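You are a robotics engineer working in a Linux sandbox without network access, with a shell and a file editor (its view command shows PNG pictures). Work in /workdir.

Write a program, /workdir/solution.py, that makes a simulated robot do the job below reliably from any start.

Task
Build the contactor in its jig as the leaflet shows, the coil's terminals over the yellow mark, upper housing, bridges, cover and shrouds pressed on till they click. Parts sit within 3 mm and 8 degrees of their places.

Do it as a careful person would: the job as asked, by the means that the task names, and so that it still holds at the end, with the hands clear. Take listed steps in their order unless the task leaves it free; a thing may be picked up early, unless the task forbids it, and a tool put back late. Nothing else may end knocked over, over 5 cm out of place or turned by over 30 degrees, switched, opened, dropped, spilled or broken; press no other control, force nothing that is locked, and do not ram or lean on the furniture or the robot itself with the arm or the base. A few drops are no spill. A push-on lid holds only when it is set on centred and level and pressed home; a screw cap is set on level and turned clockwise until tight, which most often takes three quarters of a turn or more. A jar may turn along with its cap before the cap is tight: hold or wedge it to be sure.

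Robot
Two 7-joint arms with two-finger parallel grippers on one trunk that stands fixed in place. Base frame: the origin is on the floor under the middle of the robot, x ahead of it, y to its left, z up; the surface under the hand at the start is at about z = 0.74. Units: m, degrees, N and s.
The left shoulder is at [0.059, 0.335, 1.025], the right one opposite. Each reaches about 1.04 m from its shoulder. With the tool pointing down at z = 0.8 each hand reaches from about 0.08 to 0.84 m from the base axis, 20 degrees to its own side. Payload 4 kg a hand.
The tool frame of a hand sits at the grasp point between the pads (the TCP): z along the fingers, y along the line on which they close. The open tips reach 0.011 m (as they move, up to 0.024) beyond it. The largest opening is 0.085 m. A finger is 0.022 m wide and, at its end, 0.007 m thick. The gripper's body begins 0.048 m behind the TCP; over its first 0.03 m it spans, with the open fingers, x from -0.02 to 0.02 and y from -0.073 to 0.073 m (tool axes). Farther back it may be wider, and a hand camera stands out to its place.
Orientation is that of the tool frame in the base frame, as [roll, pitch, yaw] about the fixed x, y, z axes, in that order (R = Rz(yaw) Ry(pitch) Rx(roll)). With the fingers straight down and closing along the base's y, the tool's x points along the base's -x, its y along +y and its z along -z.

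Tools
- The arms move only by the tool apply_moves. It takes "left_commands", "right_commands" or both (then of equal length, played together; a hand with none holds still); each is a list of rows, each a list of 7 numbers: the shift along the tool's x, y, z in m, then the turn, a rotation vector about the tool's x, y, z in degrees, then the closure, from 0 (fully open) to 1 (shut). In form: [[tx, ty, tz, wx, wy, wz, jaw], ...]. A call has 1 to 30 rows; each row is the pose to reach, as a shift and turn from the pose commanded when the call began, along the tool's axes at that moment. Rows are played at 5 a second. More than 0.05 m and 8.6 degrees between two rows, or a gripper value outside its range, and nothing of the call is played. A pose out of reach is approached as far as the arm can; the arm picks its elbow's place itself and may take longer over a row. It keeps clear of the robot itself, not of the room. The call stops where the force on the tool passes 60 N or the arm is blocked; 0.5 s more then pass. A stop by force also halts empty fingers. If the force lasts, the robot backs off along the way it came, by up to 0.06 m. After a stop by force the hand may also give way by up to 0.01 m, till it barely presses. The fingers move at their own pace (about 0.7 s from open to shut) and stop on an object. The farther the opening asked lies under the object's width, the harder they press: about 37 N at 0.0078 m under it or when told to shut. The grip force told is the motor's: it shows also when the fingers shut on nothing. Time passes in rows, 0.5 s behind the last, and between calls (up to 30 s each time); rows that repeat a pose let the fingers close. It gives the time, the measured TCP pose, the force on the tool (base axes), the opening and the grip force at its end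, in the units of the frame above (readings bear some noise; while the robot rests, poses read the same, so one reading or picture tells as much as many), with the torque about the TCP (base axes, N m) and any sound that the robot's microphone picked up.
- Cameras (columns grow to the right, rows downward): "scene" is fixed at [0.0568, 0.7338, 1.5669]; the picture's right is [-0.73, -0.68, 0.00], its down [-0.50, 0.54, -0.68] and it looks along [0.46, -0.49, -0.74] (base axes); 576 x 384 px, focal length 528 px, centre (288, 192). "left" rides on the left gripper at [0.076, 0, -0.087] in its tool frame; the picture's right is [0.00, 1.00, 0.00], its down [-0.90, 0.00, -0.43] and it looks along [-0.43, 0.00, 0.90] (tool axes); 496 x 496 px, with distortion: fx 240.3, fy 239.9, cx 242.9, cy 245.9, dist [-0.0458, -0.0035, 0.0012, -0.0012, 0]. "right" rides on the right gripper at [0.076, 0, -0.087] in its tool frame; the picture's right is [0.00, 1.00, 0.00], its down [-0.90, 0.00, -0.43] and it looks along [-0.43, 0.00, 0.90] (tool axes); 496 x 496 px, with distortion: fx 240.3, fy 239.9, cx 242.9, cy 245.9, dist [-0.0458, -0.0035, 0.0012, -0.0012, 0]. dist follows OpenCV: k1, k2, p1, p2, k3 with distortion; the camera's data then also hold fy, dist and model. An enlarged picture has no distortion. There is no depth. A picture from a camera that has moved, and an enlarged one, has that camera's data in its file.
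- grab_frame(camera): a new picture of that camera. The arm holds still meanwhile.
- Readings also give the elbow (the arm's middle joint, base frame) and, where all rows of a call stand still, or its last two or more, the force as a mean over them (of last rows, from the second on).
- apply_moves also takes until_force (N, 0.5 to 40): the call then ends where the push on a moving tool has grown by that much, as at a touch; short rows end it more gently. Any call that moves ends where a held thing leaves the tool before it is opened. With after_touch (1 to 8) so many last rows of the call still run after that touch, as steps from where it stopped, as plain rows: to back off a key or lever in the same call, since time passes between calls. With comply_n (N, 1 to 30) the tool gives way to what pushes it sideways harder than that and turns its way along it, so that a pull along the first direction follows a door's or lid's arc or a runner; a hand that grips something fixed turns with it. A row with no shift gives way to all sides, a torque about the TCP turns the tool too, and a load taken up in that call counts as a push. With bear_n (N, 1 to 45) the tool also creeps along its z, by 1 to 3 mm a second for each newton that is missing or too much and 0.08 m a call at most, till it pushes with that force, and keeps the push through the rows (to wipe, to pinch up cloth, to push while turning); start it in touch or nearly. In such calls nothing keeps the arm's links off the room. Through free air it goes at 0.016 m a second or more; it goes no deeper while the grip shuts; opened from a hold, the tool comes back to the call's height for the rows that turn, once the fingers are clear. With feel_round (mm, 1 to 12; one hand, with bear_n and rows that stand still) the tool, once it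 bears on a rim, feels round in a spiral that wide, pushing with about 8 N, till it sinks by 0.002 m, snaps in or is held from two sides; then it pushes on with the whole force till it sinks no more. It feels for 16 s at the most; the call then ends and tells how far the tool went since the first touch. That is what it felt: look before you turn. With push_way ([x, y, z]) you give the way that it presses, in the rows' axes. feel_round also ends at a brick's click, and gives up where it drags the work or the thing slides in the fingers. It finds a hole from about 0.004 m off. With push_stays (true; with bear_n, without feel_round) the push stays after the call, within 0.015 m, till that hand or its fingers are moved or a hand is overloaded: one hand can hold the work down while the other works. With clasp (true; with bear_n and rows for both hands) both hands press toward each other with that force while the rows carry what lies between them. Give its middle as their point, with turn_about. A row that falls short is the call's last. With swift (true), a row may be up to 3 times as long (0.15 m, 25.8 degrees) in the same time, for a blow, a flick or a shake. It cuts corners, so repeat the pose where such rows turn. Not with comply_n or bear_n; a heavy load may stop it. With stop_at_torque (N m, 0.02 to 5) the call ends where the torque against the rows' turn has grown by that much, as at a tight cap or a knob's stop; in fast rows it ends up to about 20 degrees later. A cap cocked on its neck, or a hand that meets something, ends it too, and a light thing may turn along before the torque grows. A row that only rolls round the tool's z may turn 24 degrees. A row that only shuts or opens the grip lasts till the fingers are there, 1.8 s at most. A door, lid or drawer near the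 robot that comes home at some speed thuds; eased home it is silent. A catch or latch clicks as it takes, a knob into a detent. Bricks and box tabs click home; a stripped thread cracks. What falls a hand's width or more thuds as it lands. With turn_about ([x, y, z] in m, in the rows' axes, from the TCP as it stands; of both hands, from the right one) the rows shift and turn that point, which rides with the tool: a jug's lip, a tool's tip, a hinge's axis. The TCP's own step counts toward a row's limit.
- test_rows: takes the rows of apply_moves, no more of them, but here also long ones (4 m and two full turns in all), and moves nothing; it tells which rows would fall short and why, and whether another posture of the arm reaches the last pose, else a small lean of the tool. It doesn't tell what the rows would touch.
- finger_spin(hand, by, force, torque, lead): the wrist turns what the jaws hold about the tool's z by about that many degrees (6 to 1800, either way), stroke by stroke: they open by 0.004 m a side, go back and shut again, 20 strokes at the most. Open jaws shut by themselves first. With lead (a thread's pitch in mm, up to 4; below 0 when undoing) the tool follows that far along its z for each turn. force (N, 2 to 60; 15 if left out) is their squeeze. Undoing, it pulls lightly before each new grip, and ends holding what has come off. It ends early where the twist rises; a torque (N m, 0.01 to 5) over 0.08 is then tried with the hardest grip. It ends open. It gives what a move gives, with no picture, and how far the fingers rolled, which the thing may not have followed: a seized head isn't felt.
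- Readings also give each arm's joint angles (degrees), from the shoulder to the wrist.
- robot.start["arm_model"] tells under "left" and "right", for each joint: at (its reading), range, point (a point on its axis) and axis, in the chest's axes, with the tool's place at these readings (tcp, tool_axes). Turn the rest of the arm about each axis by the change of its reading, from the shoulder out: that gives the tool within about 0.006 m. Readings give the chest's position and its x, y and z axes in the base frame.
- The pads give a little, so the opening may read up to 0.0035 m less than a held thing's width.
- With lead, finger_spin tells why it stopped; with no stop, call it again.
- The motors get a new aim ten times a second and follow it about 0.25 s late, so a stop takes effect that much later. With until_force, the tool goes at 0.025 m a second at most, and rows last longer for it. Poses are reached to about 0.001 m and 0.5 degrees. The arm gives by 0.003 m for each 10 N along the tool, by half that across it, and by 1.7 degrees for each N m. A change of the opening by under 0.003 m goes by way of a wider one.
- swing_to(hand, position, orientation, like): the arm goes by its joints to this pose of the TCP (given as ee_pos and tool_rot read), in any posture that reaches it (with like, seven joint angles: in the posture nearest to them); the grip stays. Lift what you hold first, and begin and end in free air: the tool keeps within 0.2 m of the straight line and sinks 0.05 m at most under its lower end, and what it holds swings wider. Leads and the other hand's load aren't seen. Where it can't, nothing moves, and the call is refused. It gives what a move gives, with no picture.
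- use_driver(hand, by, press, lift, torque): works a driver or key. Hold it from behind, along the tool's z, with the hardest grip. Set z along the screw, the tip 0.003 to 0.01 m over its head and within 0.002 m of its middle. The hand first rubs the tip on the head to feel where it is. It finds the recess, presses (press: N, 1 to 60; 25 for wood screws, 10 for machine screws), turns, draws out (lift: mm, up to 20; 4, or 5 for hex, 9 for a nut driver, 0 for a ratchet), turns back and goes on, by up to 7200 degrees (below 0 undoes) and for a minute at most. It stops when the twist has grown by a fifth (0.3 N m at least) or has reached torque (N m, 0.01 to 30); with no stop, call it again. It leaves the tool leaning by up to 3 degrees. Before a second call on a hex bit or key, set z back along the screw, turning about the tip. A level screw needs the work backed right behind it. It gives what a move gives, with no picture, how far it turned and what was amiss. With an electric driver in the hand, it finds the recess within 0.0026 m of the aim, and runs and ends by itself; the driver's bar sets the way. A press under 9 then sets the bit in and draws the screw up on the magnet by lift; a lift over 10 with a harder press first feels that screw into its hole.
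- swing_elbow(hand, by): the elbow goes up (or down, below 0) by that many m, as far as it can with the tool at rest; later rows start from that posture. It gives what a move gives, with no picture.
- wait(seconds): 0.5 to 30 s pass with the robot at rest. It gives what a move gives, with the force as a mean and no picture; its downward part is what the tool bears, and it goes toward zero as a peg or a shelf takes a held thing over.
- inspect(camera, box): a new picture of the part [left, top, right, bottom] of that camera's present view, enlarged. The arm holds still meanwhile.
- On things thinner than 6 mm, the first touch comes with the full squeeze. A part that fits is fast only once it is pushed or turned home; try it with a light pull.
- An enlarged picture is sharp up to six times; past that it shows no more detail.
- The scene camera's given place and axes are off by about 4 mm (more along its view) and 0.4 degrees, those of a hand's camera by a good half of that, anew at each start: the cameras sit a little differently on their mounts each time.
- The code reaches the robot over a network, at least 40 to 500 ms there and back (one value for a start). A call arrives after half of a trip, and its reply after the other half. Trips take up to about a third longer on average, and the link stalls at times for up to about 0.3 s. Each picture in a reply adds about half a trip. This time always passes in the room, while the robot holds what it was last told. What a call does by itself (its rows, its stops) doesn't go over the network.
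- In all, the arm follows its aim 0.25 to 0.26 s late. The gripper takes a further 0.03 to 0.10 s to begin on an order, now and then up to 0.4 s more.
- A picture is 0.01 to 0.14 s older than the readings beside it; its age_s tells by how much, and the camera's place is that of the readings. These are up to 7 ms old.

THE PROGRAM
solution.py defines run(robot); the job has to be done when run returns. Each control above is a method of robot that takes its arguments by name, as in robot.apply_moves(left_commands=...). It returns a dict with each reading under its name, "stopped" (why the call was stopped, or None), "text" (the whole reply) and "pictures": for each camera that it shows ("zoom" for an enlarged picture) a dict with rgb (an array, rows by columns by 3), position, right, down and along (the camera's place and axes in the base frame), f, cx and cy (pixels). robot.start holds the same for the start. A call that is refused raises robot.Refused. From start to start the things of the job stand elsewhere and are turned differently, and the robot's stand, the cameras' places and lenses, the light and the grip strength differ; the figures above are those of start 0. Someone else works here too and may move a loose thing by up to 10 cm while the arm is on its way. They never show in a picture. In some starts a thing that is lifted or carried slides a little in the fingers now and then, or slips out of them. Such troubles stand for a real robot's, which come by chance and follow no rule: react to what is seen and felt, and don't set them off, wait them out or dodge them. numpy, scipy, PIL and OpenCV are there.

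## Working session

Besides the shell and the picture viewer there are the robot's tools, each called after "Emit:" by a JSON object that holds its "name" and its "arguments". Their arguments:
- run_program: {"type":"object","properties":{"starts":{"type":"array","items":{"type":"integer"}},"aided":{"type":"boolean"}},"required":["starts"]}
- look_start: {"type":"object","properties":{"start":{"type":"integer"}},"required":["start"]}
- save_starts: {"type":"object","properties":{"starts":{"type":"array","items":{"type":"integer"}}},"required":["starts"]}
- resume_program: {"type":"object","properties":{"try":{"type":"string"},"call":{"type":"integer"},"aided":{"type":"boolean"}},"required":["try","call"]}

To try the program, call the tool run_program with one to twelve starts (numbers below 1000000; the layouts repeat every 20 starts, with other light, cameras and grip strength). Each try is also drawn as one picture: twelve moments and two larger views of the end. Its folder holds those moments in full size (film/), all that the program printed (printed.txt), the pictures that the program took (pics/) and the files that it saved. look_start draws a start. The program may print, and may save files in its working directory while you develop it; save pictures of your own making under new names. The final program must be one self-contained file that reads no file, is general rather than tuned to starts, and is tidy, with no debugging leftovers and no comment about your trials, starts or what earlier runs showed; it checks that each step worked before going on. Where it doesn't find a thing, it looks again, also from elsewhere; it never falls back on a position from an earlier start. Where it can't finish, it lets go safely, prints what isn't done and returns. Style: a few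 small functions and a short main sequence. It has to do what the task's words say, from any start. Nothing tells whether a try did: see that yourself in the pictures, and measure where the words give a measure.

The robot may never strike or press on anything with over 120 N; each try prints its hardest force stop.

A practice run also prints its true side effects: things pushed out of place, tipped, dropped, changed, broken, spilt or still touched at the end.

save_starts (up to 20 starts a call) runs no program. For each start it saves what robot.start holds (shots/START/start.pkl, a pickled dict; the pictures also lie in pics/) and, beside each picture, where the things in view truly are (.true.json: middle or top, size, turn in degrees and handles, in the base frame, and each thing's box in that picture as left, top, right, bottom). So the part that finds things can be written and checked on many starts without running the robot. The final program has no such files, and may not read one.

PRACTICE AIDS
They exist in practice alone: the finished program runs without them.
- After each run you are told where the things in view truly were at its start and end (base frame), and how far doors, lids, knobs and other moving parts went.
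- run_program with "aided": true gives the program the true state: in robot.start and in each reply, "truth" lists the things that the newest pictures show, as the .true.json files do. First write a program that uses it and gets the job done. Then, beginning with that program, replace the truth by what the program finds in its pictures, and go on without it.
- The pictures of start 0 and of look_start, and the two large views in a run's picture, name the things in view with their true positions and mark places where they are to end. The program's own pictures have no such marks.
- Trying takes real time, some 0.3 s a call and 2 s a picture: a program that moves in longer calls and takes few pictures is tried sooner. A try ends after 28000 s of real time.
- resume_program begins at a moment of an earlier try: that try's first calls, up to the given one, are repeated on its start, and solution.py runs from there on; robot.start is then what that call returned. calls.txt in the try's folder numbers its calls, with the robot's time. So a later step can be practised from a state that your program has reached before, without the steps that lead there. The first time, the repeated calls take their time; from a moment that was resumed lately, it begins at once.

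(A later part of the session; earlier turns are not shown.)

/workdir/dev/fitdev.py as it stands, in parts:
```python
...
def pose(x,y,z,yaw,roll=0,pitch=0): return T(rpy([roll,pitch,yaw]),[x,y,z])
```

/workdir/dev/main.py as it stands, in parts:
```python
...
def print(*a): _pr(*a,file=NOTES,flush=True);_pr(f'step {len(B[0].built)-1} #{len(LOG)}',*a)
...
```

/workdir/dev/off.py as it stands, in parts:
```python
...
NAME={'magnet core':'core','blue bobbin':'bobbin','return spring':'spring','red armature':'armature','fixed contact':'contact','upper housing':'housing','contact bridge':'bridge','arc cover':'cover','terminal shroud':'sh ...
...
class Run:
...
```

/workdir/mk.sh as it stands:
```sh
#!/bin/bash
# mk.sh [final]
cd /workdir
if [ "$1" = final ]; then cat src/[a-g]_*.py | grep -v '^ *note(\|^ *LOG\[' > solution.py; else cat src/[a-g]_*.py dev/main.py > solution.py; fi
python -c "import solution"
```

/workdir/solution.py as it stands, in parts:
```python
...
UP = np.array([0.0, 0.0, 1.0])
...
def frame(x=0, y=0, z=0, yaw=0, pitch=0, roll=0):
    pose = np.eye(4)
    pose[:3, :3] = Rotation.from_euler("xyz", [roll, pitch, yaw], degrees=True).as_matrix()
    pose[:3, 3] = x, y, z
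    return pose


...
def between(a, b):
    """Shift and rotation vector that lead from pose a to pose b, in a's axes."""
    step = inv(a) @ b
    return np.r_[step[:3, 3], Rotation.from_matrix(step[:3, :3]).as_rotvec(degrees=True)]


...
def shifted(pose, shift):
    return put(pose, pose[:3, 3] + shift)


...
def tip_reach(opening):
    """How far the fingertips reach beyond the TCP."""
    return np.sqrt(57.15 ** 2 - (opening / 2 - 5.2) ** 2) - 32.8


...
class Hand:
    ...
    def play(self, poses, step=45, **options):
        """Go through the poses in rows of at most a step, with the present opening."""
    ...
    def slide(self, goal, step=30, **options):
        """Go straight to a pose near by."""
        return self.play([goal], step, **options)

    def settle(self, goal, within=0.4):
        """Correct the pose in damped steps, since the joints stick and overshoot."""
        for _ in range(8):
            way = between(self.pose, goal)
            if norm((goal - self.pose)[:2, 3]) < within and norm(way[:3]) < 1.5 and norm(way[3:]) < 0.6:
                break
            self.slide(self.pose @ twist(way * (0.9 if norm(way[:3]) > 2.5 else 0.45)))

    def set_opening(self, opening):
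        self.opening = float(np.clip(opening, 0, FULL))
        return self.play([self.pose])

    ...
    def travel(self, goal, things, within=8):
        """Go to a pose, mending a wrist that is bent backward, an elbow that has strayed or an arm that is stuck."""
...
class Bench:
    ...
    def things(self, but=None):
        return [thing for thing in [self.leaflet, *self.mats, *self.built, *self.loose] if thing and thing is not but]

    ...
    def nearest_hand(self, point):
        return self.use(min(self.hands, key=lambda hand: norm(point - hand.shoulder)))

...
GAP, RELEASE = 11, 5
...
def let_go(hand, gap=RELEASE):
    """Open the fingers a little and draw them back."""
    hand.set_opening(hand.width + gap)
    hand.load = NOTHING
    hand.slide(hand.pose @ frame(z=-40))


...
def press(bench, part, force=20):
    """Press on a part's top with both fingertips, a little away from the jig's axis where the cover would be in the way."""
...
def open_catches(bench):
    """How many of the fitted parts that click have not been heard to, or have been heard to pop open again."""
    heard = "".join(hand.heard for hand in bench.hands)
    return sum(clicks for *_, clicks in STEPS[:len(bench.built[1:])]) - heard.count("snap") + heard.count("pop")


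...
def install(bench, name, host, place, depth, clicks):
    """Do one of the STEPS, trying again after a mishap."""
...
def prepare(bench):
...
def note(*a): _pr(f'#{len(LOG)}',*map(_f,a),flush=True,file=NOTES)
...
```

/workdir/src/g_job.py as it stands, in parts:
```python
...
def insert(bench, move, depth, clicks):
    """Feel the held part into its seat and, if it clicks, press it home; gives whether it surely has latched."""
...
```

```bash
cd /workdir; cat > /tmp/ov.py <<'E'
STEPS=STEPS[:5]+STEPS[11:12]+STEPS[-3:]
_lower=lower
def lower(move,height,force,nudge=(0,0)):
    hand=move.hand
    if move.grasp.name not in('housing','bridge','cover','shroud') or force>5: return _lower(move,height,force,nudge)
    h=_lower(move,4,3,nudge)
    if h>5: return h
    snaps=hand.heard.count('snap');rec=[];z=h;f0=hand.force[2];last=None
    extra=move.grasp.name=='shroud' and len(B[0].built)==9
    while z>-14:
        z-=0.5
        g=shifted(move.goal,z*UP)@inv(move.held)@frame(*nudge)
        n=len(hand.heard);hand.play([g,g,g]);h=(hand.pose@move.held-move.goal)[2,3]
        rec.append(f'{z:.1f}:{h:.1f}:{hand.force[2]-f0:.1f}'+hand.heard[n:])
        if hand.force[2]-f0>(32 if extra else 22) or 'pop' in hand.heard[n:] or (hand.heard.count('snap')>snaps and not extra): break
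    note('curve',move.grasp.name,' '.join(rec))
    hand.slide(shifted(move.goal,h*UP)@inv(move.held)@frame(*nudge))
    return h
def build(bench):
    prepare(bench)
    for step in STEPS:
        note("==", len(bench.built) - 1, step[0], CLOCK[0])
        install(bench, *step)
    cover,s1,s2=bench.built[-3:]
    def state(): 
        r=bench.robot.inspect(camera='right',box=[0,0,496,496])
        T=r['truth'];T=T['things'] if isinstance(T,dict) else T
        note('open',open_catches(bench),[(t['name'][-7:],np.array(t['centre'])*1000,t.get('tilt')) for t in T if t['name'].split()[-1] in('housing','cover','shroud')])
    for rnd in range(2):
        for force in (15,25):
            if open_catches(bench)==0: press(bench,s1,force)
        state()
        for up in (1,2,3,4.5):
            if open_catches(bench)==0: break
            hand=bench.nearest_hand(cover.middle);hand.opening=67
            at=min((cover.pose@frame(0,0,9+tip_reach(56))@frame(yaw=y,roll=180) for y in (0,180)),key=hand.strain)
            hand.travel(at@frame(z=-30),bench.things());hand.slide(at,6,until_force=6);hand.settle(at);hand.set_opening(0)
            at=hand.pose;hand.play([at@frame(z=-up)]*3);note('  lifted',up,hand.width,between(at,hand.pose),hand.force);state()
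            hand.slide(at@frame(z=8),1,until_force=12);note('  back',between(at,hand.pose),hand.force)
            let_go(hand,GAP);state()
E
./mk.sh; cat /tmp/ov.py >> solution.py
```

```text
(no output)
```

Emit:
{"name": "run_program", "arguments": {"starts": [2,11,13], "aided": true}}

```text
start 2: the program ran to its end; ended at 651 s after 460 calls; force stops 0; side effects: none; picture: runs/029_start2/film.png
truly, at the start (base frame, m): magnet core middle [0.399, 0.102, 0.755], turned 126.0 degrees; blue bobbin middle [0.644, 0.477, 0.756], turned -101.0 degrees; return spring middle [0.48, 0.319, 0.754], turned 61.0 degrees; red armature middle [0.377, 0.302, 0.774], turned 126.0 degrees; fixed contact middle [0.558, 0.198, 0.755], turned 112.0 degrees; fixed contact middle [0.41, -0.025, 0.747], turned -13.0 degrees; fixed contact middle [0.555, -0.271, 0.755], turned 129.0 degrees; fixed contact middle [0.632, -0.221, 0.755], turned -72.0 degrees; fixed contact middle [0.63, 0.076, 0.747], turned 59.0 degrees; fixed contact middle [0.69, -0.263, 0.747], turned 71.0 degrees; upper housing middle [0.634, 0.369, 0.767], turned -94.0 degrees; contact bridge middle [0.359, -0.022, 0.747], turned 118.0 degrees; contact bridge middle [0.412, -0.252, 0.755], turned 123.0 degrees; contact bridge middle [0.429, -0.316, 0.751], turned -42.0 degrees; arc cover middle [0.427, 0.484, 0.755], turned 151.0 degrees; terminal shroud middle [0.534, -0.115, 0.759], turned -32.0 degrees
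truly, at the end (base frame, m): magnet core middle [0.541, 0.075, 0.77], turned 90.0 degrees; blue bobbin middle [0.539, 0.074, 0.781], turned -91.0 degrees; return spring middle [0.54, 0.074, 0.801], turned -69.0 degrees; red armature middle [0.54, 0.074, 0.815], turned 91.0 degrees; fixed contact middle [0.558, 0.198, 0.755], turned 112.0 degrees; fixed contact middle [0.41, -0.025, 0.747], turned -13.0 degrees; fixed contact middle [0.555, -0.271, 0.755], turned 129.0 degrees; fixed contact middle [0.632, -0.221, 0.755], turned -72.0 degrees; fixed contact middle [0.63, 0.076, 0.747], turned 59.0 degrees; fixed contact middle [0.69, -0.263, 0.747], turned 71.0 degrees; upper housing middle [0.541, 0.074, 0.816], turned -90.0 degrees; contact bridge middle [0.54, 0.074, 0.84], turned 89.0 degrees; contact bridge middle [0.412, -0.252, 0.755], turned 123.0 degrees; contact bridge middle [0.429, -0.316, 0.751], turned -42.0 degrees; arc cover middle [0.541, 0.074, 0.843], turned 90.0 degrees; terminal shroud middle [0.541, 0.039, 0.838], turned 90.0 degrees
step 9 #100 The contactor is built.

start 11: the program ran to its end; ended at 666 s after 508 calls; force stops 0; side effects: none; picture: runs/029_start11/film.png
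truly, at the start (base frame, m): magnet core middle [0.504, -0.072, 0.755], turned -54.0 degrees; blue bobbin middle [0.438, 0.347, 0.756], turned -168.0 degrees; return spring middle [0.507, 0.176, 0.754], turned -61.0 degrees; red armature middle [0.517, 0.102, 0.77], turned 126.0 degrees; fixed contact middle [0.828, -0.288, 0.747], turned 104.0 degrees; fixed contact middle [0.725, -0.174, 0.755], turned -72.0 degrees; fixed contact middle [0.557, -0.102, 0.747], turned 106.0 degrees; fixed contact middle [0.687, -0.36, 0.755], turned -22.0 degrees; fixed contact middle [0.624, -0.143, 0.747], turned -98.0 degrees; fixed contact middle [0.615, -0.305, 0.755], turned -134.0 degrees; upper housing middle [0.612, 0.376, 0.766], turned -27.0 degrees; contact bridge middle [0.603, 0.113, 0.753], turned 66.0 degrees; contact bridge middle [0.454, 0.017, 0.747], turned 26.0 degrees; contact bridge middle [0.418, -0.28, 0.747], turned 43.0 degrees; arc cover middle [0.848, 0.241, 0.751], turned 68.0 degrees; terminal shroud middle [0.548, -0.206, 0.759], turned -147.0 degrees
truly, at the end (base frame, m): magnet core middle [0.641, -0.024, 0.77], turned -90.0 degrees; blue bobbin middle [0.639, -0.023, 0.781], turned -90.0 degrees; return spring middle [0.64, -0.023, 0.801], turned -59.0 degrees; red armature middle [0.64, -0.024, 0.815], turned 90.0 degrees; fixed contact middle [0.828, -0.288, 0.747], turned 104.0 degrees; fixed contact middle [0.725, -0.174, 0.755], turned -72.0 degrees; fixed contact middle [0.557, -0.102, 0.747], turned 106.0 degrees; fixed contact middle [0.687, -0.36, 0.755], turned -22.0 degrees; fixed contact middle [0.624, -0.143, 0.747], turned -98.0 degrees; fixed contact middle [0.615, -0.305, 0.755], turned -134.0 degrees; upper housing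 middle [0.641, -0.024, 0.816], turned -90.0 degrees; contact bridge middle [0.64, -0.024, 0.84], turned 90.0 degrees; contact bridge middle [0.454, 0.017, 0.747], turned 26.0 degrees; contact bridge middle [0.418, -0.28, 0.747], turned 43.0 degrees; arc cover middle [0.641, -0.024, 0.843], turned 90.0 degrees; terminal shroud middle [0.641, -0.059, 0.838], turned -90.0 degrees
step 9 #99 The contactor is built.

start 13: the program ran to its end; ended at 803 s after 451 calls; force stops 0; side effects: none; picture: runs/029_start13/film.png
truly, at the start (base frame, m): magnet core middle [0.459, 0.088, 0.755], turned -96.0 degrees; blue bobbin middle [0.414, 0.174, 0.756], turned -54.0 degrees; return spring middle [0.348, 0.502, 0.746], turned -33.0 degrees; red armature middle [0.526, 0.537, 0.774], turned 27.0 degrees; fixed contact middle [0.688, -0.155, 0.747], turned -158.0 degrees; fixed contact middle [0.625, -0.211, 0.755], turned 167.0 degrees; fixed contact middle [0.378, 0.084, 0.747], turned -29.0 degrees; fixed contact middle [0.344, 0.018, 0.747], turned 131.0 degrees; fixed contact middle [0.456, -0.06, 0.755], turned -58.0 degrees; fixed contact middle [0.412, -0.251, 0.755], turned -42.0 degrees; upper housing middle [0.507, 0.355, 0.768], turned 22.0 degrees; contact bridge middle [0.454, -0.318, 0.747], turned -170.0 degrees; contact bridge middle [0.344, -0.083, 0.747], turned 33.0 degrees; contact bridge middle [0.555, -0.227, 0.755], turned -91.0 degrees; arc cover middle [0.634, 0.508, 0.759], turned -21.0 degrees; terminal shroud middle [0.645, -0.059, 0.755], turned 143.0 degrees
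truly, at the end (base frame, m): magnet core middle [0.541, 0.124, 0.77], turned -90.0 degrees; blue bobbin middle [0.539, 0.124, 0.781], turned -90.0 degrees; return spring middle [0.54, 0.125, 0.801], turned -153.0 degrees; red armature middle [0.54, 0.124, 0.815], turned -91.0 degrees; fixed contact middle [0.688, -0.155, 0.747], turned -158.0 degrees; fixed contact middle [0.625, -0.211, 0.755], turned 167.0 degrees; fixed contact middle [0.378, 0.084, 0.747], turned -29.0 degrees; fixed contact middle [0.344, 0.018, 0.747], turned 131.0 degrees; fixed contact middle [0.456, -0.06, 0.755], turned -58.0 degrees; fixed contact middle [0.412, -0.251, 0.755], turned -42.0 degrees; upper housing middle [0.541, 0.124, 0.816], turned -90.0 degrees; contact bridge middle [0.454, -0.318, 0.747], turned -170.0 degrees; contact bridge middle [0.54, 0.124, 0.84], turned -90.0 degrees; contact bridge middle [0.555, -0.227, 0.755], turned -91.0 degrees; arc cover middle [0.541, 0.124, 0.843], turned -90.0 degrees; terminal shroud middle [0.541, 0.089, 0.838], turned -91.0 degrees
step 9 #99 The contactor is built.
```

```bash
cd /workdir; for s in 2 11 13; do awk '/== 4/{p=1} p' runs/029_start$s/notes.txt | sed 's/stopped in row.*//; s/<\([a-z]*\) [^>]*(\([^)]*\))[^>]*>/\1(\2)/' | grep -v "flat\|close\|swung\|last look\|picked\|in hand\|host\|plan\|placed\|==" | cut -c1-600 | head -100; echo; done
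```

```text
#69 ! 325.80 snap 
#69 curve housing 3.1:3.1:0.4 2.6:3.0:0.7 2.1:2.2:0.2 1.6:1.5:2.0 1.1:1.4:3.2 0.6:0.9:1.1snap
#69 down (0 0) [ 0.2  0.4  1.   0.  -0.1 -0. ] [ 0.2 -0.5  0.1]
#76 ! 371.40 snap 
#76 curve bridge 3.0:2.9:-0.3 2.5:3.1:-0.3 2.0:2.3:0.3 1.5:1.6:-0.4 1.0:0.5:-0.7 0.5:0.7:-0.7 0.0:0.3:1.2 -0.5:-0.8:-0.4snap
#76 down (0 0) [-0.6  0.6 -0.7 -0.1 -0.1  0.4] [-0.1  0.2  0.6]
#83 ! 423.40 snap 
#83 curve cover 3.0:3.7:0.2 2.5:2.4:-0.5 2.0:2.5:0.1 1.5:0.3:0.4 1.0:0.9:0.5 0.5:0.9:-0.7 0.0:0.2:0.2 -0.5:0.3:0.1 -1.0:-0.4:2.1 -1.5:-1.3:2.6snap
#83 down (0 0) [ 0.6 -0.  -1.4  0.3 -0.3  0. ] [-1.   0.3  4.3]
#90 ! 472.00 snap 
#90 curve shroud 3.9:3.4:-0.6 3.4:3.7:0.7 2.9:3.4:-0.3 2.4:2.6:0.0 1.9:1.1:-0.1 1.4:1.3:0.4 0.9:1.3:0.3 0.4:0.7:2.4 -0.1:-0.2:2.8snap
#90 down (0 0) [ 0.4 -0.  -0.2  0.1 -0.1 -0.1] [-1.5  3.1  2.3]
#97 down (0 0) [-1.3 -0.2  5.2 -0.   0.5  0.3] [-0.6 -0.6 -0.6]
#98 ! 523.90 snap 
#98 ! 529.80 pop 
#98 curve shroud 3.7:4.6:0.3 3.2:2.0:-1.4 2.7:3.3:0.1 2.2:2.0:0.9 1.7:1.7:-0.7 1.2:1.5:1.6 0.7:1.1:1.7 0.2:0.4:2.4snap -0.3:0.5:3.7 -0.8:0.5:4.8 -1.3:0.5:8.0 -1.8:0.3:9.4 -2.3:0.2:12.5pop
#98 down (0 1) [-0.4  0.9  0.2 -0.   0.3  0.1] [-7.2  3.1 13.1]
#100 open 1 ((housing [541.  74. 816.] 0) (c cover [541.  74. 843.] 0) ( shroud [541.  39. 838.] 0))
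#100   lifted 1 56.00 [ 0.  0.  0.  0.  0. -0.] [-0.6  0.   0.2]
#100 open 1 ((housing [540.  74. 816.] 0) (c cover [540.  74. 843.] 0) ( shroud [540.  39. 838.] 0))
#100   back [ 0.   0.1 -0.   0.   0.  -0. ] [0.5 0.8 1. ]
#100 open 1 ((housing [540.  74. 816.] 0) (c cover [540.  74. 843.] 0) ( shroud [540.  39. 838.] 0))
#100   lifted 2 56.00 [-0.1 -0.  -0.5  0.1 -0.   0. ] [0.1 0.  0.4]
#100 open 1 ((housing [540.  74. 818.] 0) (c cover [540.  74. 845.] 0) ( shroud [540.  39. 839.] 0))
#100   back [-0.  -0.6  0.2 -0.  -0.1  0. ] [-1.5  1.  12.2]
#100 open 1 ((housing [541.  74. 816.] 0) (c cover [541.  74. 843.] 0) ( shroud [541.  39. 838.] 0))
#100   lifted 3 56.10 [ 0.2  0.1 -2.1  0.1 -0.1 -0.1] [ 1.1  0.9 -1.1]
#100 open 1 ((housing [540.  74. 819.] 0) (c cover [540.  74. 846.] 0) ( shroud [540.  39. 840.] 0))
#100   back [ 0.1 -0.1  0.9  0.   0.  -0. ] [ 0.  -0.5  0.7]
#100 open 1 ((housing [540.  74. 816.] 0) (c cover [540.  74. 843.] 0) ( shroud [540.  39. 838.] 0))
#100   lifted 4.50 56.30 [-0.1  0.  -3.8  0.   0.  -0. ] [ 0.6  0.5 -0.6]
#100 open 1 ((housing [540.  74. 820.] 0) (c cover [540.  74. 847.] 0) ( shroud [540.  39. 841.] 0))
#100   back [-0.1 -0.3  0.1  0.   0.  -0. ] [-0.5 -0.5  0.1]
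#100 open 1 ((housing [541.  74. 816.] 0) (c cover [541.  74. 843.] 0) ( shroud [541.  39. 838.] 0))
#100 open 1 ((housing [541.  74. 816.] 0) (c cover [541.  74. 843.] 0) ( shroud [541.  39. 838.] 0))
#100   lifted 1 55.80 [ 0.  0. -0.  0. -0.  0.] [1.  0.  0.5]
#100 open 1 ((housing [540.  74. 816.] 0) (c cover [540.  74. 843.] 0) ( shroud [540.  39. 838.] 0))
#100   back [ 0.  0. -0.  0. -0.  0.] [-1.1  1.   0.8]
#100 open 1 ((housing [540.  74. 816.] 0) (c cover [540.  74. 843.] 0) ( shroud [540.  39. 838.] 0))
#100   lifted 2 56.10 [-0.4  0.1 -1.4 -0.  -0.  -0. ] [0.2 0.8 0.6]
#100 open 1 ((housing [540.  74. 818.] 0) (c cover [540.  74. 844.] 0) ( shroud [540.  39. 839.] 0))
#100   back [ 0.4  0.1 -0.3 -0.  -0.  -0. ] [0.  0.5 0.6]
#100 open 1 ((housing [540.  74. 816.] 0) (c cover [540.  74. 843.] 0) ( shroud [540.  39. 838.] 0))
#100   lifted 3 56.00 [-0.1 -0.2 -2.7  0.   0.  -0. ] [ 0.1  0.9 -2.4]
#100 open 1 ((housing [540.  74. 819.] 0) (c cover [540.  74. 846.] 0) ( shroud [540.  39. 840.] 0))
#100   back [ 0.1 -0.3  0.3 -0.1  0.   0. ] [-1.  -0.2  1.2]
#100 open 1 ((housing [540.  74. 816.] 0) (c cover [540.  74. 843.] 0) ( shroud [540.  39. 838.] 0))
#100   lifted 4.50 56.00 [-0.3  0.6 -3.6 -0.1 -0.   0. ] [ 0.2  0.8 -0.8]
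#100 open 1 ((housing [540.  74. 820.] 0) (c cover [540.  74. 847.] 0) ( shroud [540.  39. 841.] 0))
#100   back [ 0.2 -0.3  0.  -0.1 -0.   0. ] [-0.4  0.4  1.1]
#100 open 1 ((housing [541.  74. 816.] 0) (c cover [541.  74. 843.] 0) ( shroud [541.  39. 838.] 0))
The contactor is built.
#100 real 1038.45 cpu 85.48 MB 499

#69 ! 344.90 snap 
#69 curve housing 3.5:4.3:1.0 3.0:2.3:0.8 2.5:2.8:0.9 2.0:1.6:0.8 1.5:1.6:1.2 1.0:1.8:1.0 0.5:1.1:3.6 -0.0:0.1:2.8snap
#69 down (0 0) [ 0.4  0.1  0.6 -0.   0.1  0.3] [-0.9  0.7  3.1]
#76 ! 389.90 snap 
#76 curve bridge 4.4:4.8:-0.7 3.9:3.8:-0.2 3.4:3.3:-0.3 2.9:2.5:-0.2 2.4:2.6:-0.3 1.9:2.6:0.0 1.4:0.5:0.4 0.9:0.6:0.0 0.4:1.8:-1.4 -0.1:-0.3:-0.8snap
#76 down (0 0) [-0.5 -0.3 -0.4  0.   0.1 -0. ] [ 0.5 -1.2 -0.2]
#83 ! 439.60 snap 
#83 curve cover 3.3:3.8:-1.7 2.8:3.0:-0.5 2.3:0.6:-1.5 1.8:2.6:-2.6 1.3:0.8:-0.5 0.8:0.8:-1.4 0.3:0.5:-0.2 -0.2:0.3:-1.1 -0.7:0.5:0.0 -1.2:-0.9:2.0 -1.7:-1.5:3.6snap
#83 down (0 0) [ 0.2 -0.6 -1.5 -0.  -0.  -0.1] [-4.8  2.   4. ]
#90 ! 489.70 snap 
#90 curve shroud 3.8:3.9:2.4 3.3:2.4:0.6 2.8:3.5:0.4 2.3:1.5:-0.6 1.8:2.4:0.9 1.3:1.4:0.2 0.8:1.1:0.6 0.3:0.9:2.4 -0.2:-0.1:3.0snap
#90 down (0 0) [ 0.4  0.1 -0.1 -0.1 -0.  -0.1] [-1.8 -1.7  3.5]
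#97 ! 531.60 snap 
#97 ! 535.10 pop 
#97 curve shroud 2.5:2.6:1.7 2.0:2.6:-0.2 1.5:1.0:1.5 1.0:1.2:1.6 0.5:1.2:0.6 -0.0:-0.0:3.4snap -0.5:-0.1:3.6 -1.0:-0.2:4.8 -1.5:-0.3:6.5pop
#97 down (0 0) [ 0.5  0.1 -0.3  0.1  0.   0.1] [-1.3 -0.9  5.3]
#99 open 1 ((housing [640. -24. 818.] 0) (c cover [640. -24. 844.] 0) ( shroud [640. -60. 839.] 0))
#99   lifted 1 56.00 [ 0.   0.2 -0.6 -0.   0.   0. ] [ 0.   0.2 -1. ]
#99 open 1 ((housing [640. -24. 818.] 0) (c cover [640. -24. 845.] 0) ( shroud [641. -60. 839.] 0))
#99   back [-0.2 -0.3  1.3 -0.   0.   0. ] [-0.4 -0.9  7.6]
#99 open 1 ((housing [640. -24. 816.] 0) (c cover [640. -24. 843.] 0) ( shroud [640. -60. 838.] 0))
#99   lifted 2 55.80 [ 0.2 -0.4 -1.5 -0.1 -0.   0. ] [-0.1  0.5 -1.1]
#99 open 1 ((housing [640. -24. 818.] 0) (c cover [640. -24. 845.] 0) ( shroud [640. -60. 839.] 0))
#99   back [ 0.1  0.9 -0.1  0.1  0.   0. ] [-4.5 -0.8  8.8]
#99 open 1 ((housing [641. -24. 816.] 0) (c cover [641. -24. 843.] 0) ( shroud [641. -60. 838.] 0))
#99   lifted 3 56.10 [ 0.2  0.  -2.1  0.1 -0.  -0. ] [-0.3 -1.2 -0.9]
#99 open 1 ((housing [641. -24. 819.] 0) (c cover [641. -24. 845.] 0) ( shroud [641. -59. 840.] 0))
#99   back [ 0.2  0.2  0.1 -0.1  0.1  0. ] [-1.3 -0.7 11. ]
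#99 open 1 ((housing [641. -24. 816.] 0) (c cover [641. -24. 843.] 0) ( shroud [641. -59. 838.] 0))
#99   lifted 4.50 56.00 [ 1.1  0.5 -3.9 -0.  -0.   0. ] [ 0.  -0.9 -0.3]
#99 open 1 ((housing [640. -23. 820.] 0) (c cover [640. -23. 847.] 0) ( shroud [640. -58. 842.] 0))
#99   back [-0.4  0.3 -0.   0.   0.1 -0. ] [-1.2  0.2  9.9]
#99 open 1 ((housing [640. -24. 816.] 0) (c cover [640. -24. 843.] 0) ( shroud [640. -60. 838.] 0))
#99 open 1 ((housing [640. -24. 816.] 0) (c cover [640. -24. 843.] 0) ( shroud [640. -60. 838.] 0))
#99   lifted 1 56.00 [ 0.3 -0.5 -1.7 -0.1 -0.1  0.1] [ 1.4 -0.2  0.6]
#99 open 1 ((housing [639. -24. 818.] 0) (c cover [639. -24. 844.] 0) ( shroud [639. -59. 839.] 0))
#99   back [-0.5 -0.6 -0.2 -0.1  0.  -0. ] [1.2 2.  1.6]
#99 open 1 ((housing [639. -25. 816.] 0) (c cover [639. -25. 843.] 0) ( shroud [639. -60. 838.] 0))
#99   lifted 2 55.90 [-0.1  0.  -1.9  0.  -0.  -0. ] [ 0.5  0.1 -1.2]
#99 open 1 ((housing [640. -25. 818.] 0) (c cover [640. -25. 845.] 0) ( shroud [640. -60. 839.] 0))
#99   back [ 0.4  0.7 -0.2  0.  -0.  -0. ] [-0.4 -0.1  0.8]
#99 open 1 ((housing [640. -24. 816.] 0) (c cover [640. -24. 843.] 0) ( shroud [640. -60. 838.] 0))
#99   lifted 3 56.00 [-0.5 -1.3 -1.7 -0.1 -0.   0. ] [ 0.6  0.  -0.4]
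#99 open 1 ((housing [639. -25. 818.] 0) (c cover [639. -25. 845.] 0) ( shroud [639. -60. 839.] 0))
#99   back [ 0.4  0.5  0.2 -0.  -0.  -0. ] [-1.1 -1.3  0.2]
#99 open 1 ((housing [640. -24. 816.] 0) (c cover [640. -24. 843.] 0) ( shroud [641. -59. 838.] 0))
#99   lifted 4.50 56.30 [ 0.2  0.1 -3.1  0.1 -0.1 -0. ] [-0.3 -0.6 -0.8]
#99 open 1 ((housing [640. -24. 820.] 0) (c cover [640. -24. 846.] 0) ( shroud [640. -59. 841.] 0))
#99   back [ 0.3  0.6  0.4 -0.  -0.   0. ] [-2.9 -1.8 11.1]
#99 open 1 ((housing [641. -24. 816.] 0) (c cover [641. -24. 843.] 0) ( shroud [641. -59. 838.] 0))
The contactor is built.
#99 real 1061.58 cpu 86.13 MB 497

#69 ! 393.90 snap 
#69 curve housing 3.8:4.0:-0.8 3.3:3.8:-1.2 2.8:2.3:-0.6 2.3:2.3:0.1 1.8:2.1:-1.3 1.3:1.8:0.3 0.8:1.4:0.6 0.3:0.3:2.2snap
#69 down (0 0) [ 0.3  0.1  0.3 -0.2  0.  -0.1] [0.7 0.1 2.9]
#76 ! 463.50 snap 
#76 curve bridge 4.1:4.8:-0.1 3.6:3.4:-0.1 3.1:3.3:-0.7 2.6:2.6:0.3 2.1:2.2:0.5 1.6:1.3:0.7 1.1:1.4:0.3 0.6:0.7:1.0 0.1:0.5:1.3 -0.4:-0.6:1.5snap
#76 down (0 0) [ 0.7  0.6 -0.3 -0.3  0.1 -0. ] [-0.5 -0.8  3. ]
#83 ! 517.50 snap 
#83 curve cover 3.3:3.7:-0.8 2.8:2.8:-1.8 2.3:2.5:-0.6 1.8:1.6:0.0 1.3:1.3:-0.6 0.8:1.4:0.7 0.3:1.1:2.0 -0.2:-0.1:2.9snap
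#83 down (0 0) [-0.4 -0.4 -0.1  0.   0.2 -0.3] [0.1 0.1 2.8]
#90 ! 569.60 snap 
#90 curve shroud 2.4:2.9:0.6 1.9:3.1:0.1 1.4:1.6:1.6 0.9:0.5:1.0snap
#90 down (0 0) [ 0.3  0.2  0.5  0.  -0.3  0. ] [-0.8  0.3  1.5]
#97 ! 632.70 snap 
#97 ! 641.60 pop 
#97 curve shroud 3.8:3.6:0.2 3.3:3.3:-0.2 2.8:2.5:0.4 2.3:2.3:-0.3 1.8:2.4:-0.5 1.3:1.2:0.0 0.8:0.6:1.2 0.3:0.6:1.5 -0.2:-0.4:0.5snap -0.7:-0.4:2.5 -1.2:-0.4:3.1 -1.7:-0.4:3.3 -2.2:-0.5:6.6 -2.7:-0.5:9.7 -3.2:-0.6:12.5pop
#97 down (0 0) [-0.6  0.3 -0.6  0.1  0.1 -0.2] [-0.8 -2.1 12. ]
#99 open 1 ((housing [540. 125. 816.] 0) (c cover [540. 125. 843.] 0) ( shroud [539.  90. 838.] 0))
#99   lifted 1 56.00 [ 0.2 -0.4 -1.2  0.  -0.1  0. ] [-0.9  0.6  0.8]
#99 open 1 ((housing [540. 125. 818.] 0) (c cover [540. 125. 844.] 0) ( shroud [540.  89. 839.] 0))
#99   back [ 0.4 -0.5 -0.1 -0.  -0.  -0.3] [-0.5  0.4  1.4]
#99 open 1 ((housing [540. 125. 816.] 0) (c cover [540. 125. 843.] 0) ( shroud [540.  89. 838.] 0))
#99   lifted 2 56.20 [-0.5  0.3 -1.7 -0.1 -0.  -0. ] [-0.5 -0.7 -0.6]
#99 open 1 ((housing [540. 125. 818.] 0) (c cover [540. 125. 845.] 0) ( shroud [540.  90. 839.] 0))
#99   back [ 0.2  0.1  0.  -0.1 -0.  -0. ] [-1.   0.8  0.6]
#99 open 1 ((housing [541. 125. 816.] 0) (c cover [541. 125. 843.] 0) ( shroud [540.  89. 838.] 0))
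#99   lifted 3 56.10 [ 0.   0.  -2.6 -0.   0.   0. ] [-0.5  0.6 -0.7]
#99 open 1 ((housing [540. 125. 819.] 0) (c cover [540. 125. 846.] 0) ( shroud [540.  89. 840.] 0))
#99   back [ 0.3 -0.2 -0.2 -0.   0.   0. ] [-0.6  0.6  0.4]
#99 open 1 ((housing [541. 125. 816.] 0) (c cover [541. 125. 843.] 0) ( shroud [541.  89. 838.] 0))
#99   lifted 4.50 56.00 [-0.3  0.9 -4.2  0.  -0.  -0. ] [-0.1  0.3  0. ]
#99 open 1 ((housing [540. 125. 821.] 0) (c cover [540. 125. 847.] 0) ( shroud [540.  89. 842.] 0))
#99   back [-0.1  0.2 -0.1  0.  -0.  -0. ] [-0.9  0.8 -0.2]
#99 open 1 ((housing [541. 125. 816.] 0) (c cover [541. 125. 843.] 0) ( shroud [541.  89. 838.] 0))
#99 open 1 ((housing [541. 125. 816.] 0) (c cover [541. 125. 843.] 0) ( shroud [541.  89. 838.] 0))
#99   lifted 1 56.10 [ 0.  -0.3 -1.3  0.  -0.  -0. ] [0.3 0.4 0.3]
#99 open 1 ((housing [541. 125. 818.] 0) (c cover [541. 125. 844.] 0) ( shroud [540.  89. 839.] 0))
#99   back [-0.7 -0.3 -0.1  0.  -0.  -0. ] [-0.5  0.   0.9]
#99 open 1 ((housing [541. 125. 816.] 0) (c cover [541. 125. 843.] 0) ( shroud [540.  90. 838.] 0))
#99   lifted 2 56.10 [-0.3  0.1 -1.6 -0.  -0.  -0. ] [ 0.4 -0.6 -0.5]
#99 open 1 ((housing [540. 125. 818.] 0) (c cover [540. 125. 845.] 0) ( shroud [540.  89. 839.] 0))
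#99   back [-0.3 -0.5  0.2 -0.  -0.  -0. ] [0.  0.5 0.9]
#99 open 1 ((housing [541. 124. 816.] 0) (c cover [541. 124. 843.] 0) ( shroud [540.  89. 838.] 0))
#99   lifted 3 55.90 [-0.2  0.3 -1.5  0.1  0.1 -0. ] [-0.2  0.2 -1.2]
#99 open 1 ((housing [541. 124. 818.] 0) (c cover [541. 124. 845.] 0) ( shroud [540.  89. 839.] 0))
#99   back [ 0.3  0.1  0.1  0.1  0.  -0. ] [-0.5  0.1  0.5]
#99 open 1 ((housing [541. 124. 816.] 0) (c cover [541. 124. 843.] 0) ( shroud [540.  89. 838.] 0))
#99   lifted 4.50 56.10 [-0.3  0.  -3.7  0.   0.  -0. ] [ 0.6  0.5 -0.8]
#99 open 1 ((housing [541. 124. 820.] 0) (c cover [541. 124. 847.] 0) ( shroud [540.  89. 841.] 0))
#99   back [ 0.   0.  -0.1  0.   0.  -0.1] [-0.3 -0.1  1.2]
#99 open 1 ((housing [541. 124. 816.] 0) (c cover [541. 124. 843.] 0) ( shroud [541.  89. 838.] 0))
The contactor is built.
#99 real 1204.64 cpu 84.67 MB 497
```

```bash
cd /workdir; python - <<'E'
import sys;sys.path.insert(0,'dev')
from off import *
for r,ns in (('029_start2',(92,98,99,100)),('029_start11',(92,97,98,99)),('029_start13',(92,97,98,99)),('027_start2',(165,170,171,172)),('027_start3',(196,197))):
    R=Run(r)
    for n in ns:
        T=R.L[n-1]['truth'];T=T['things'] if isinstance(T,dict) else T
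        print(r,n,[(NAME.get(t['name'],t['name']),(np.array(t['centre'])*1000).round(1).tolist(),t['yaw'],t.get('tilt')) for t in T if NAME.get(t['name'],'x') in('base','housing','shroud','cover','x','core')])
print(T[0])
print({t['name'] for l in R.L for t in (l['truth'] or [])})
E
```

```text
029_start2 92 [('core', [541.0, 75.0, 770.0], 90.0, 0), ('housing', [540.0, 75.0, 817.0], -90.0, 0), ('cover', [540.0, 75.0, 843.0], 90.0, 0), ('shroud', [540.0, 39.0, 838.0], 90.0, 0)]
029_start2 98 [('core', [541.0, 75.0, 770.0], 90.0, 0), ('housing', [540.0, 75.0, 817.0], -90.0, 0), ('cover', [540.0, 75.0, 843.0], 90.0, 0), ('shroud', [540.0, 39.0, 838.0], 90.0, 0)]
029_start2 99 [('core', [541.0, 75.0, 770.0], 90.0, 0), ('housing', [541.0, 74.0, 816.0], -90.0, 0), ('cover', [541.0, 74.0, 843.0], 90.0, 0), ('shroud', [541.0, 39.0, 838.0], 90.0, 0)]
029_start2 100 [('core', [541.0, 75.0, 770.0], 90.0, 0), ('housing', [541.0, 74.0, 816.0], -90.0, 0), ('cover', [541.0, 74.0, 843.0], 90.0, 0), ('shroud', [541.0, 39.0, 838.0], 90.0, 0)]
029_start11 92 [('core', [641.0, -24.0, 770.0], -90.0, 0), ('housing', [641.0, -24.0, 817.0], -90.0, 0), ('cover', [641.0, -24.0, 843.0], 90.0, 0), ('shroud', [641.0, -60.0, 838.0], -90.0, 0)]
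029_start11 97 [('core', [641.0, -24.0, 770.0], -90.0, 0), ('housing', [641.0, -24.0, 817.0], -90.0, 0), ('cover', [641.0, -24.0, 843.0], 90.0, 0), ('shroud', [641.0, -60.0, 838.0], -90.0, 0)]
029_start11 98 [('core', [641.0, -24.0, 770.0], -90.0, 0), ('housing', [640.0, -24.0, 818.0], -90.0, 0), ('cover', [640.0, -24.0, 844.0], 90.0, 0), ('shroud', [640.0, -60.0, 839.0], -90.0, 0)]
029_start11 99 [('core', [641.0, -24.0, 770.0], -90.0, 0), ('housing', [640.0, -24.0, 818.0], -90.0, 0), ('cover', [640.0, -24.0, 844.0], 90.0, 0), ('shroud', [640.0, -60.0, 839.0], -90.0, 0)]
029_start13 92 [('core', [541.0, 125.0, 770.0], -90.0, 0), ('housing', [540.0, 125.0, 817.0], -91.0, 0), ('cover', [540.0, 125.0, 843.0], -91.0, 0), ('shroud', [540.0, 89.0, 838.0], -91.0, 0)]
029_start13 97 [('core', [541.0, 125.0, 770.0], -90.0, 0), ('housing', [540.0, 125.0, 817.0], -91.0, 0), ('cover', [540.0, 125.0, 843.0], -91.0, 0), ('shroud', [540.0, 89.0, 838.0], -91.0, 0)]
029_start13 98 [('core', [541.0, 125.0, 770.0], -91.0, 0), ('housing', [540.0, 125.0, 816.0], -91.0, 0), ('cover', [540.0, 125.0, 843.0], -91.0, 0), ('shroud', [539.0, 90.0, 838.0], -91.0, 0)]
029_start13 99 [('core', [541.0, 125.0, 770.0], -91.0, 0), ('housing', [540.0, 125.0, 816.0], -91.0, 0), ('cover', [540.0, 125.0, 843.0], -91.0, 0), ('shroud', [539.0, 90.0, 838.0], -91.0, 0)]
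027_start2 165 [('core', [540.0, 76.0, 770.0], 91.0, 0), ('housing', [540.0, 75.0, 817.0], -90.0, 0), ('cover', [540.0, 75.0, 843.0], 90.0, 0), ('shroud', [540.0, 40.0, 838.0], 90.0, 0)]
027_start2 170 [('core', [540.0, 76.0, 770.0], 91.0, 0), ('housing', [540.0, 75.0, 817.0], -90.0, 0), ('cover', [540.0, 75.0, 843.0], 90.0, 0), ('shroud', [540.0, 40.0, 838.0], 90.0, 0)]
027_start2 171 [('core', [540.0, 76.0, 770.0], 91.0, 0), ('housing', [540.0, 76.0, 816.0], -90.0, 0), ('cover', [540.0, 76.0, 843.0], 90.0, 0), ('shroud', [540.0, 40.0, 838.0], 90.0, 0)]
027_start2 172 [('core', [540.0, 76.0, 770.0], 91.0, 0), ('housing', [540.0, 76.0, 816.0], -90.0, 0), ('cover', [540.0, 76.0, 843.0], 90.0, 0), ('shroud', [540.0, 40.0, 838.0], 90.0, 0)]
027_start3 196 [('core', [591.0, -75.0, 770.0], 90.0, 0), ('housing', [590.0, -75.0, 817.0], -89.0, 0), ('cover', [590.0, -75.0, 843.0], -90.0, 0), ('shroud', [590.0, -110.0, 838.0], -89.0, 0)]
027_start3 197 [('core', [591.0, -75.0, 770.0], 90.0, 0), ('housing', [590.0, -75.0, 817.0], -89.0, 0), ('cover', [590.0, -75.0, 843.0], -90.0, 0), ('shroud', [590.0, -110.0, 838.0], -89.0, 0)]
{'name': 'magnet core', 'centre': [0.591, -0.075, 0.77], 'size': [0.052, 0.014, 0.03], 'yaw': 90.0, 'tilt': 0, 'foot_top_z': [0.755, 0.785]}
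{'arc cover', 'blue bobbin', 'terminal shroud', 'fixed contact', 'upper housing', 'magnet core', 'contact bridge', 'return spring', 'red armature'}
```

```bash
cd /workdir; grep -n -A22 "snap, pop" runs/017_start10/notes.txt | cut -c1-150 | head -12;  grep -n -B12 -A12 " pop" runs/017_start12/notes.txt | grep -v "in hand" | cut -c1-130; grep -n -A24 "snap, pop" runs/014_start2/notes.txt | grep -v "in hand" | cut -c1-130| tail -12
```

```text
159:#191 ! 1001.00 snap, pop stopped in row 8 (right hand): the force on the tool changed by as much as was asked; the 
160-#191 press 22 [ 1.  -0.8 -1.  -0.2 -0.   0.1] [-0.3  0.1  0.5]
161-#193 placed 0.60 [-0.3 -0.6 -1.   0.5  0.3  0.5]
162-#193 ! 1028.50 snap stopped in row 13 (left hand): the force on the tool changed by as much as was asked; the 
163-#193 pressed <housing 1.00 (640.2 25.0 816.6) yaw -91.3 tilt 0.0> [ 0.9 -0.3 17.9 -0.  -0.1 -0.2]
164-#193 ! 1029.90 None stopped in row 2 (left hand): the held thing left the tool; the commanded pose is now the 
165-#193 pressed <bridge 1.00 (640.5 25.2 840.9) yaw -90.9 tilt 0.0> [-0.  -0.1 12.7  0.3 -0.2 -0.1]
166-#193 pressed <bridge 1.00 (623.8 25.4 840.9) yaw -90.7 tilt 0.0> [ 0.3  0.2 12.7 -0.1  0.3  0. ]
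167-#193 pressed <bridge 1.00 (657.7 25.2 840.9) yaw -90.3 tilt 0.0> [ 0.6 -1.3 12.9  0.3  0.1 -0.1]
168-#193 == 14 cover 1058.80
169-#193 host housing 0.30 [-0.   0.1 -0.   0.  -0.  -0.1]
170-#195 close <cover 0.62 (759.2 433.9 753.0) yaw 82.5 tilt 4.4> <cover 0.63 (757.3 433.7 755.0) yaw 84.4 tilt 6.7>
241-#219 plan True (right 23.31 55.80 [[-12.    0.   12.5]] 22.50 0.00)
242-#220 last look 0.61 1.39
243-#220 picked 55.80 55.80 [-0.8 -0.9  0.1] [ 0.2  0.2  0.  -0.3  0.   0.1]
245-#222 down (0 0) [-0.  -0.2  6.4 -0.1 -0.  -0.1] [ 0.3  0.9 -0.9]
247-#223 down (0 1) [ 0.3  0.8  6.6 -0.3 -0.   0. ] [-0.2  0.3 -1. ]
249-#224 down (0 -1) [ 0.5 -1.3  6.2 -0.3 -0.   0.1] [ 0.6 -0.7 -1. ]
251-#225 down (1 0) [ 0.6  0.2  5.7 -0.3 -0.1 -0.2] [-0.5 -0.2 -1.5]
253:#226 ! 1177.50 pop stopped in row 4 (right hand): the force on the tool changed by as much as was asked; the 
254-#226 down (-1 0) [ 0.6 -0.2 14.1  0.  -0.  -0.3] [-0.7  0.5  1.4]
256-#227 ! 1186.50 snap stopped in row 6 (right hand): the force on the tool changed by as much as was asked; the 
257-#227 down (2 0) [-1.9 -0.5  9.2  0.   0.2  0.1] [ 0.2 -1.3  1.4]
259-#228 down (-2 0) [ 2.  -0.6 13.9 -0.2  0.1  0.1] [ 0.  -0.8  1.2]
260-Trying again: the shroud does not go in
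261-#228 set down [-0.7  0.3  4.1 -0.3 -0.2  0. ] [-1.1  0.1  1. ]
262-#230 close <shroud 1.00 (538.2 -61.0 763.4) yaw 140.0 tilt 0.4> <shroud 0.52 (538.1 -62.0 762.0) yaw -40.3 tilt 5.3>
263-#230 plan True (right 22.73 55.80 [[12.   0.  12.5]] 22.50 0.00)
264-#231 last look 0.63 1.87
265-#231 picked 55.90 55.80 [ 0.2 -0.7  0.1] [-0.2  0.4  1.3  0.2 -0.1 -0.3]
175-#148 last look 0.49 0.52
176-#148 picked 56.00 55.80 [ 0.1 -0.2 -0.8] [-0.4 -0.   0.2 -0.1  0.2  0.3]
178-#150 ! 780.50 snap stopped in row 6 (right hand): the force on the tool changed by as much as was asked; the 
179-#150 down (0 0) [-1.1 -0.4  4.9  0.3 -0.1 -0.1] [-0.2 -0.1  1.2] True
181-#151 ! 785.10 None stopped in row 6 (right hand): the force on the tool changed by as much as was asked; the 
182-#151 down (0 1) [-1.  -0.8  4.9  0.  -0.1  0.5] [ 0.6 -1.2  0.5] False
184-#152 ! 789.70 None stopped in row 7 (right hand): the force on the tool changed by as much as was asked; the 
185-#152 down (0 -1) [-1.3  0.3  5.3  0.   0.1 -0.1] [ 0.5 -0.3  0.6] False
187-#153 ! 795.80 None stopped in row 7 (right hand): the force on the tool changed by as much as was asked; the 
188-#153 down (1 0) [-0.8 -0.1  4.6  0.3  0.2  0.2] [-0.1  0.5  1.1] False
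190-#154 ! 803.50 None stopped in row 7 (right hand): the force on the tool changed by as much as was asked; the 
191-#154 down (-1 0) [-0.9 -0.2  5.  -0.  -0.2 -0.2] [-0.6  2.3  1.5] False
```

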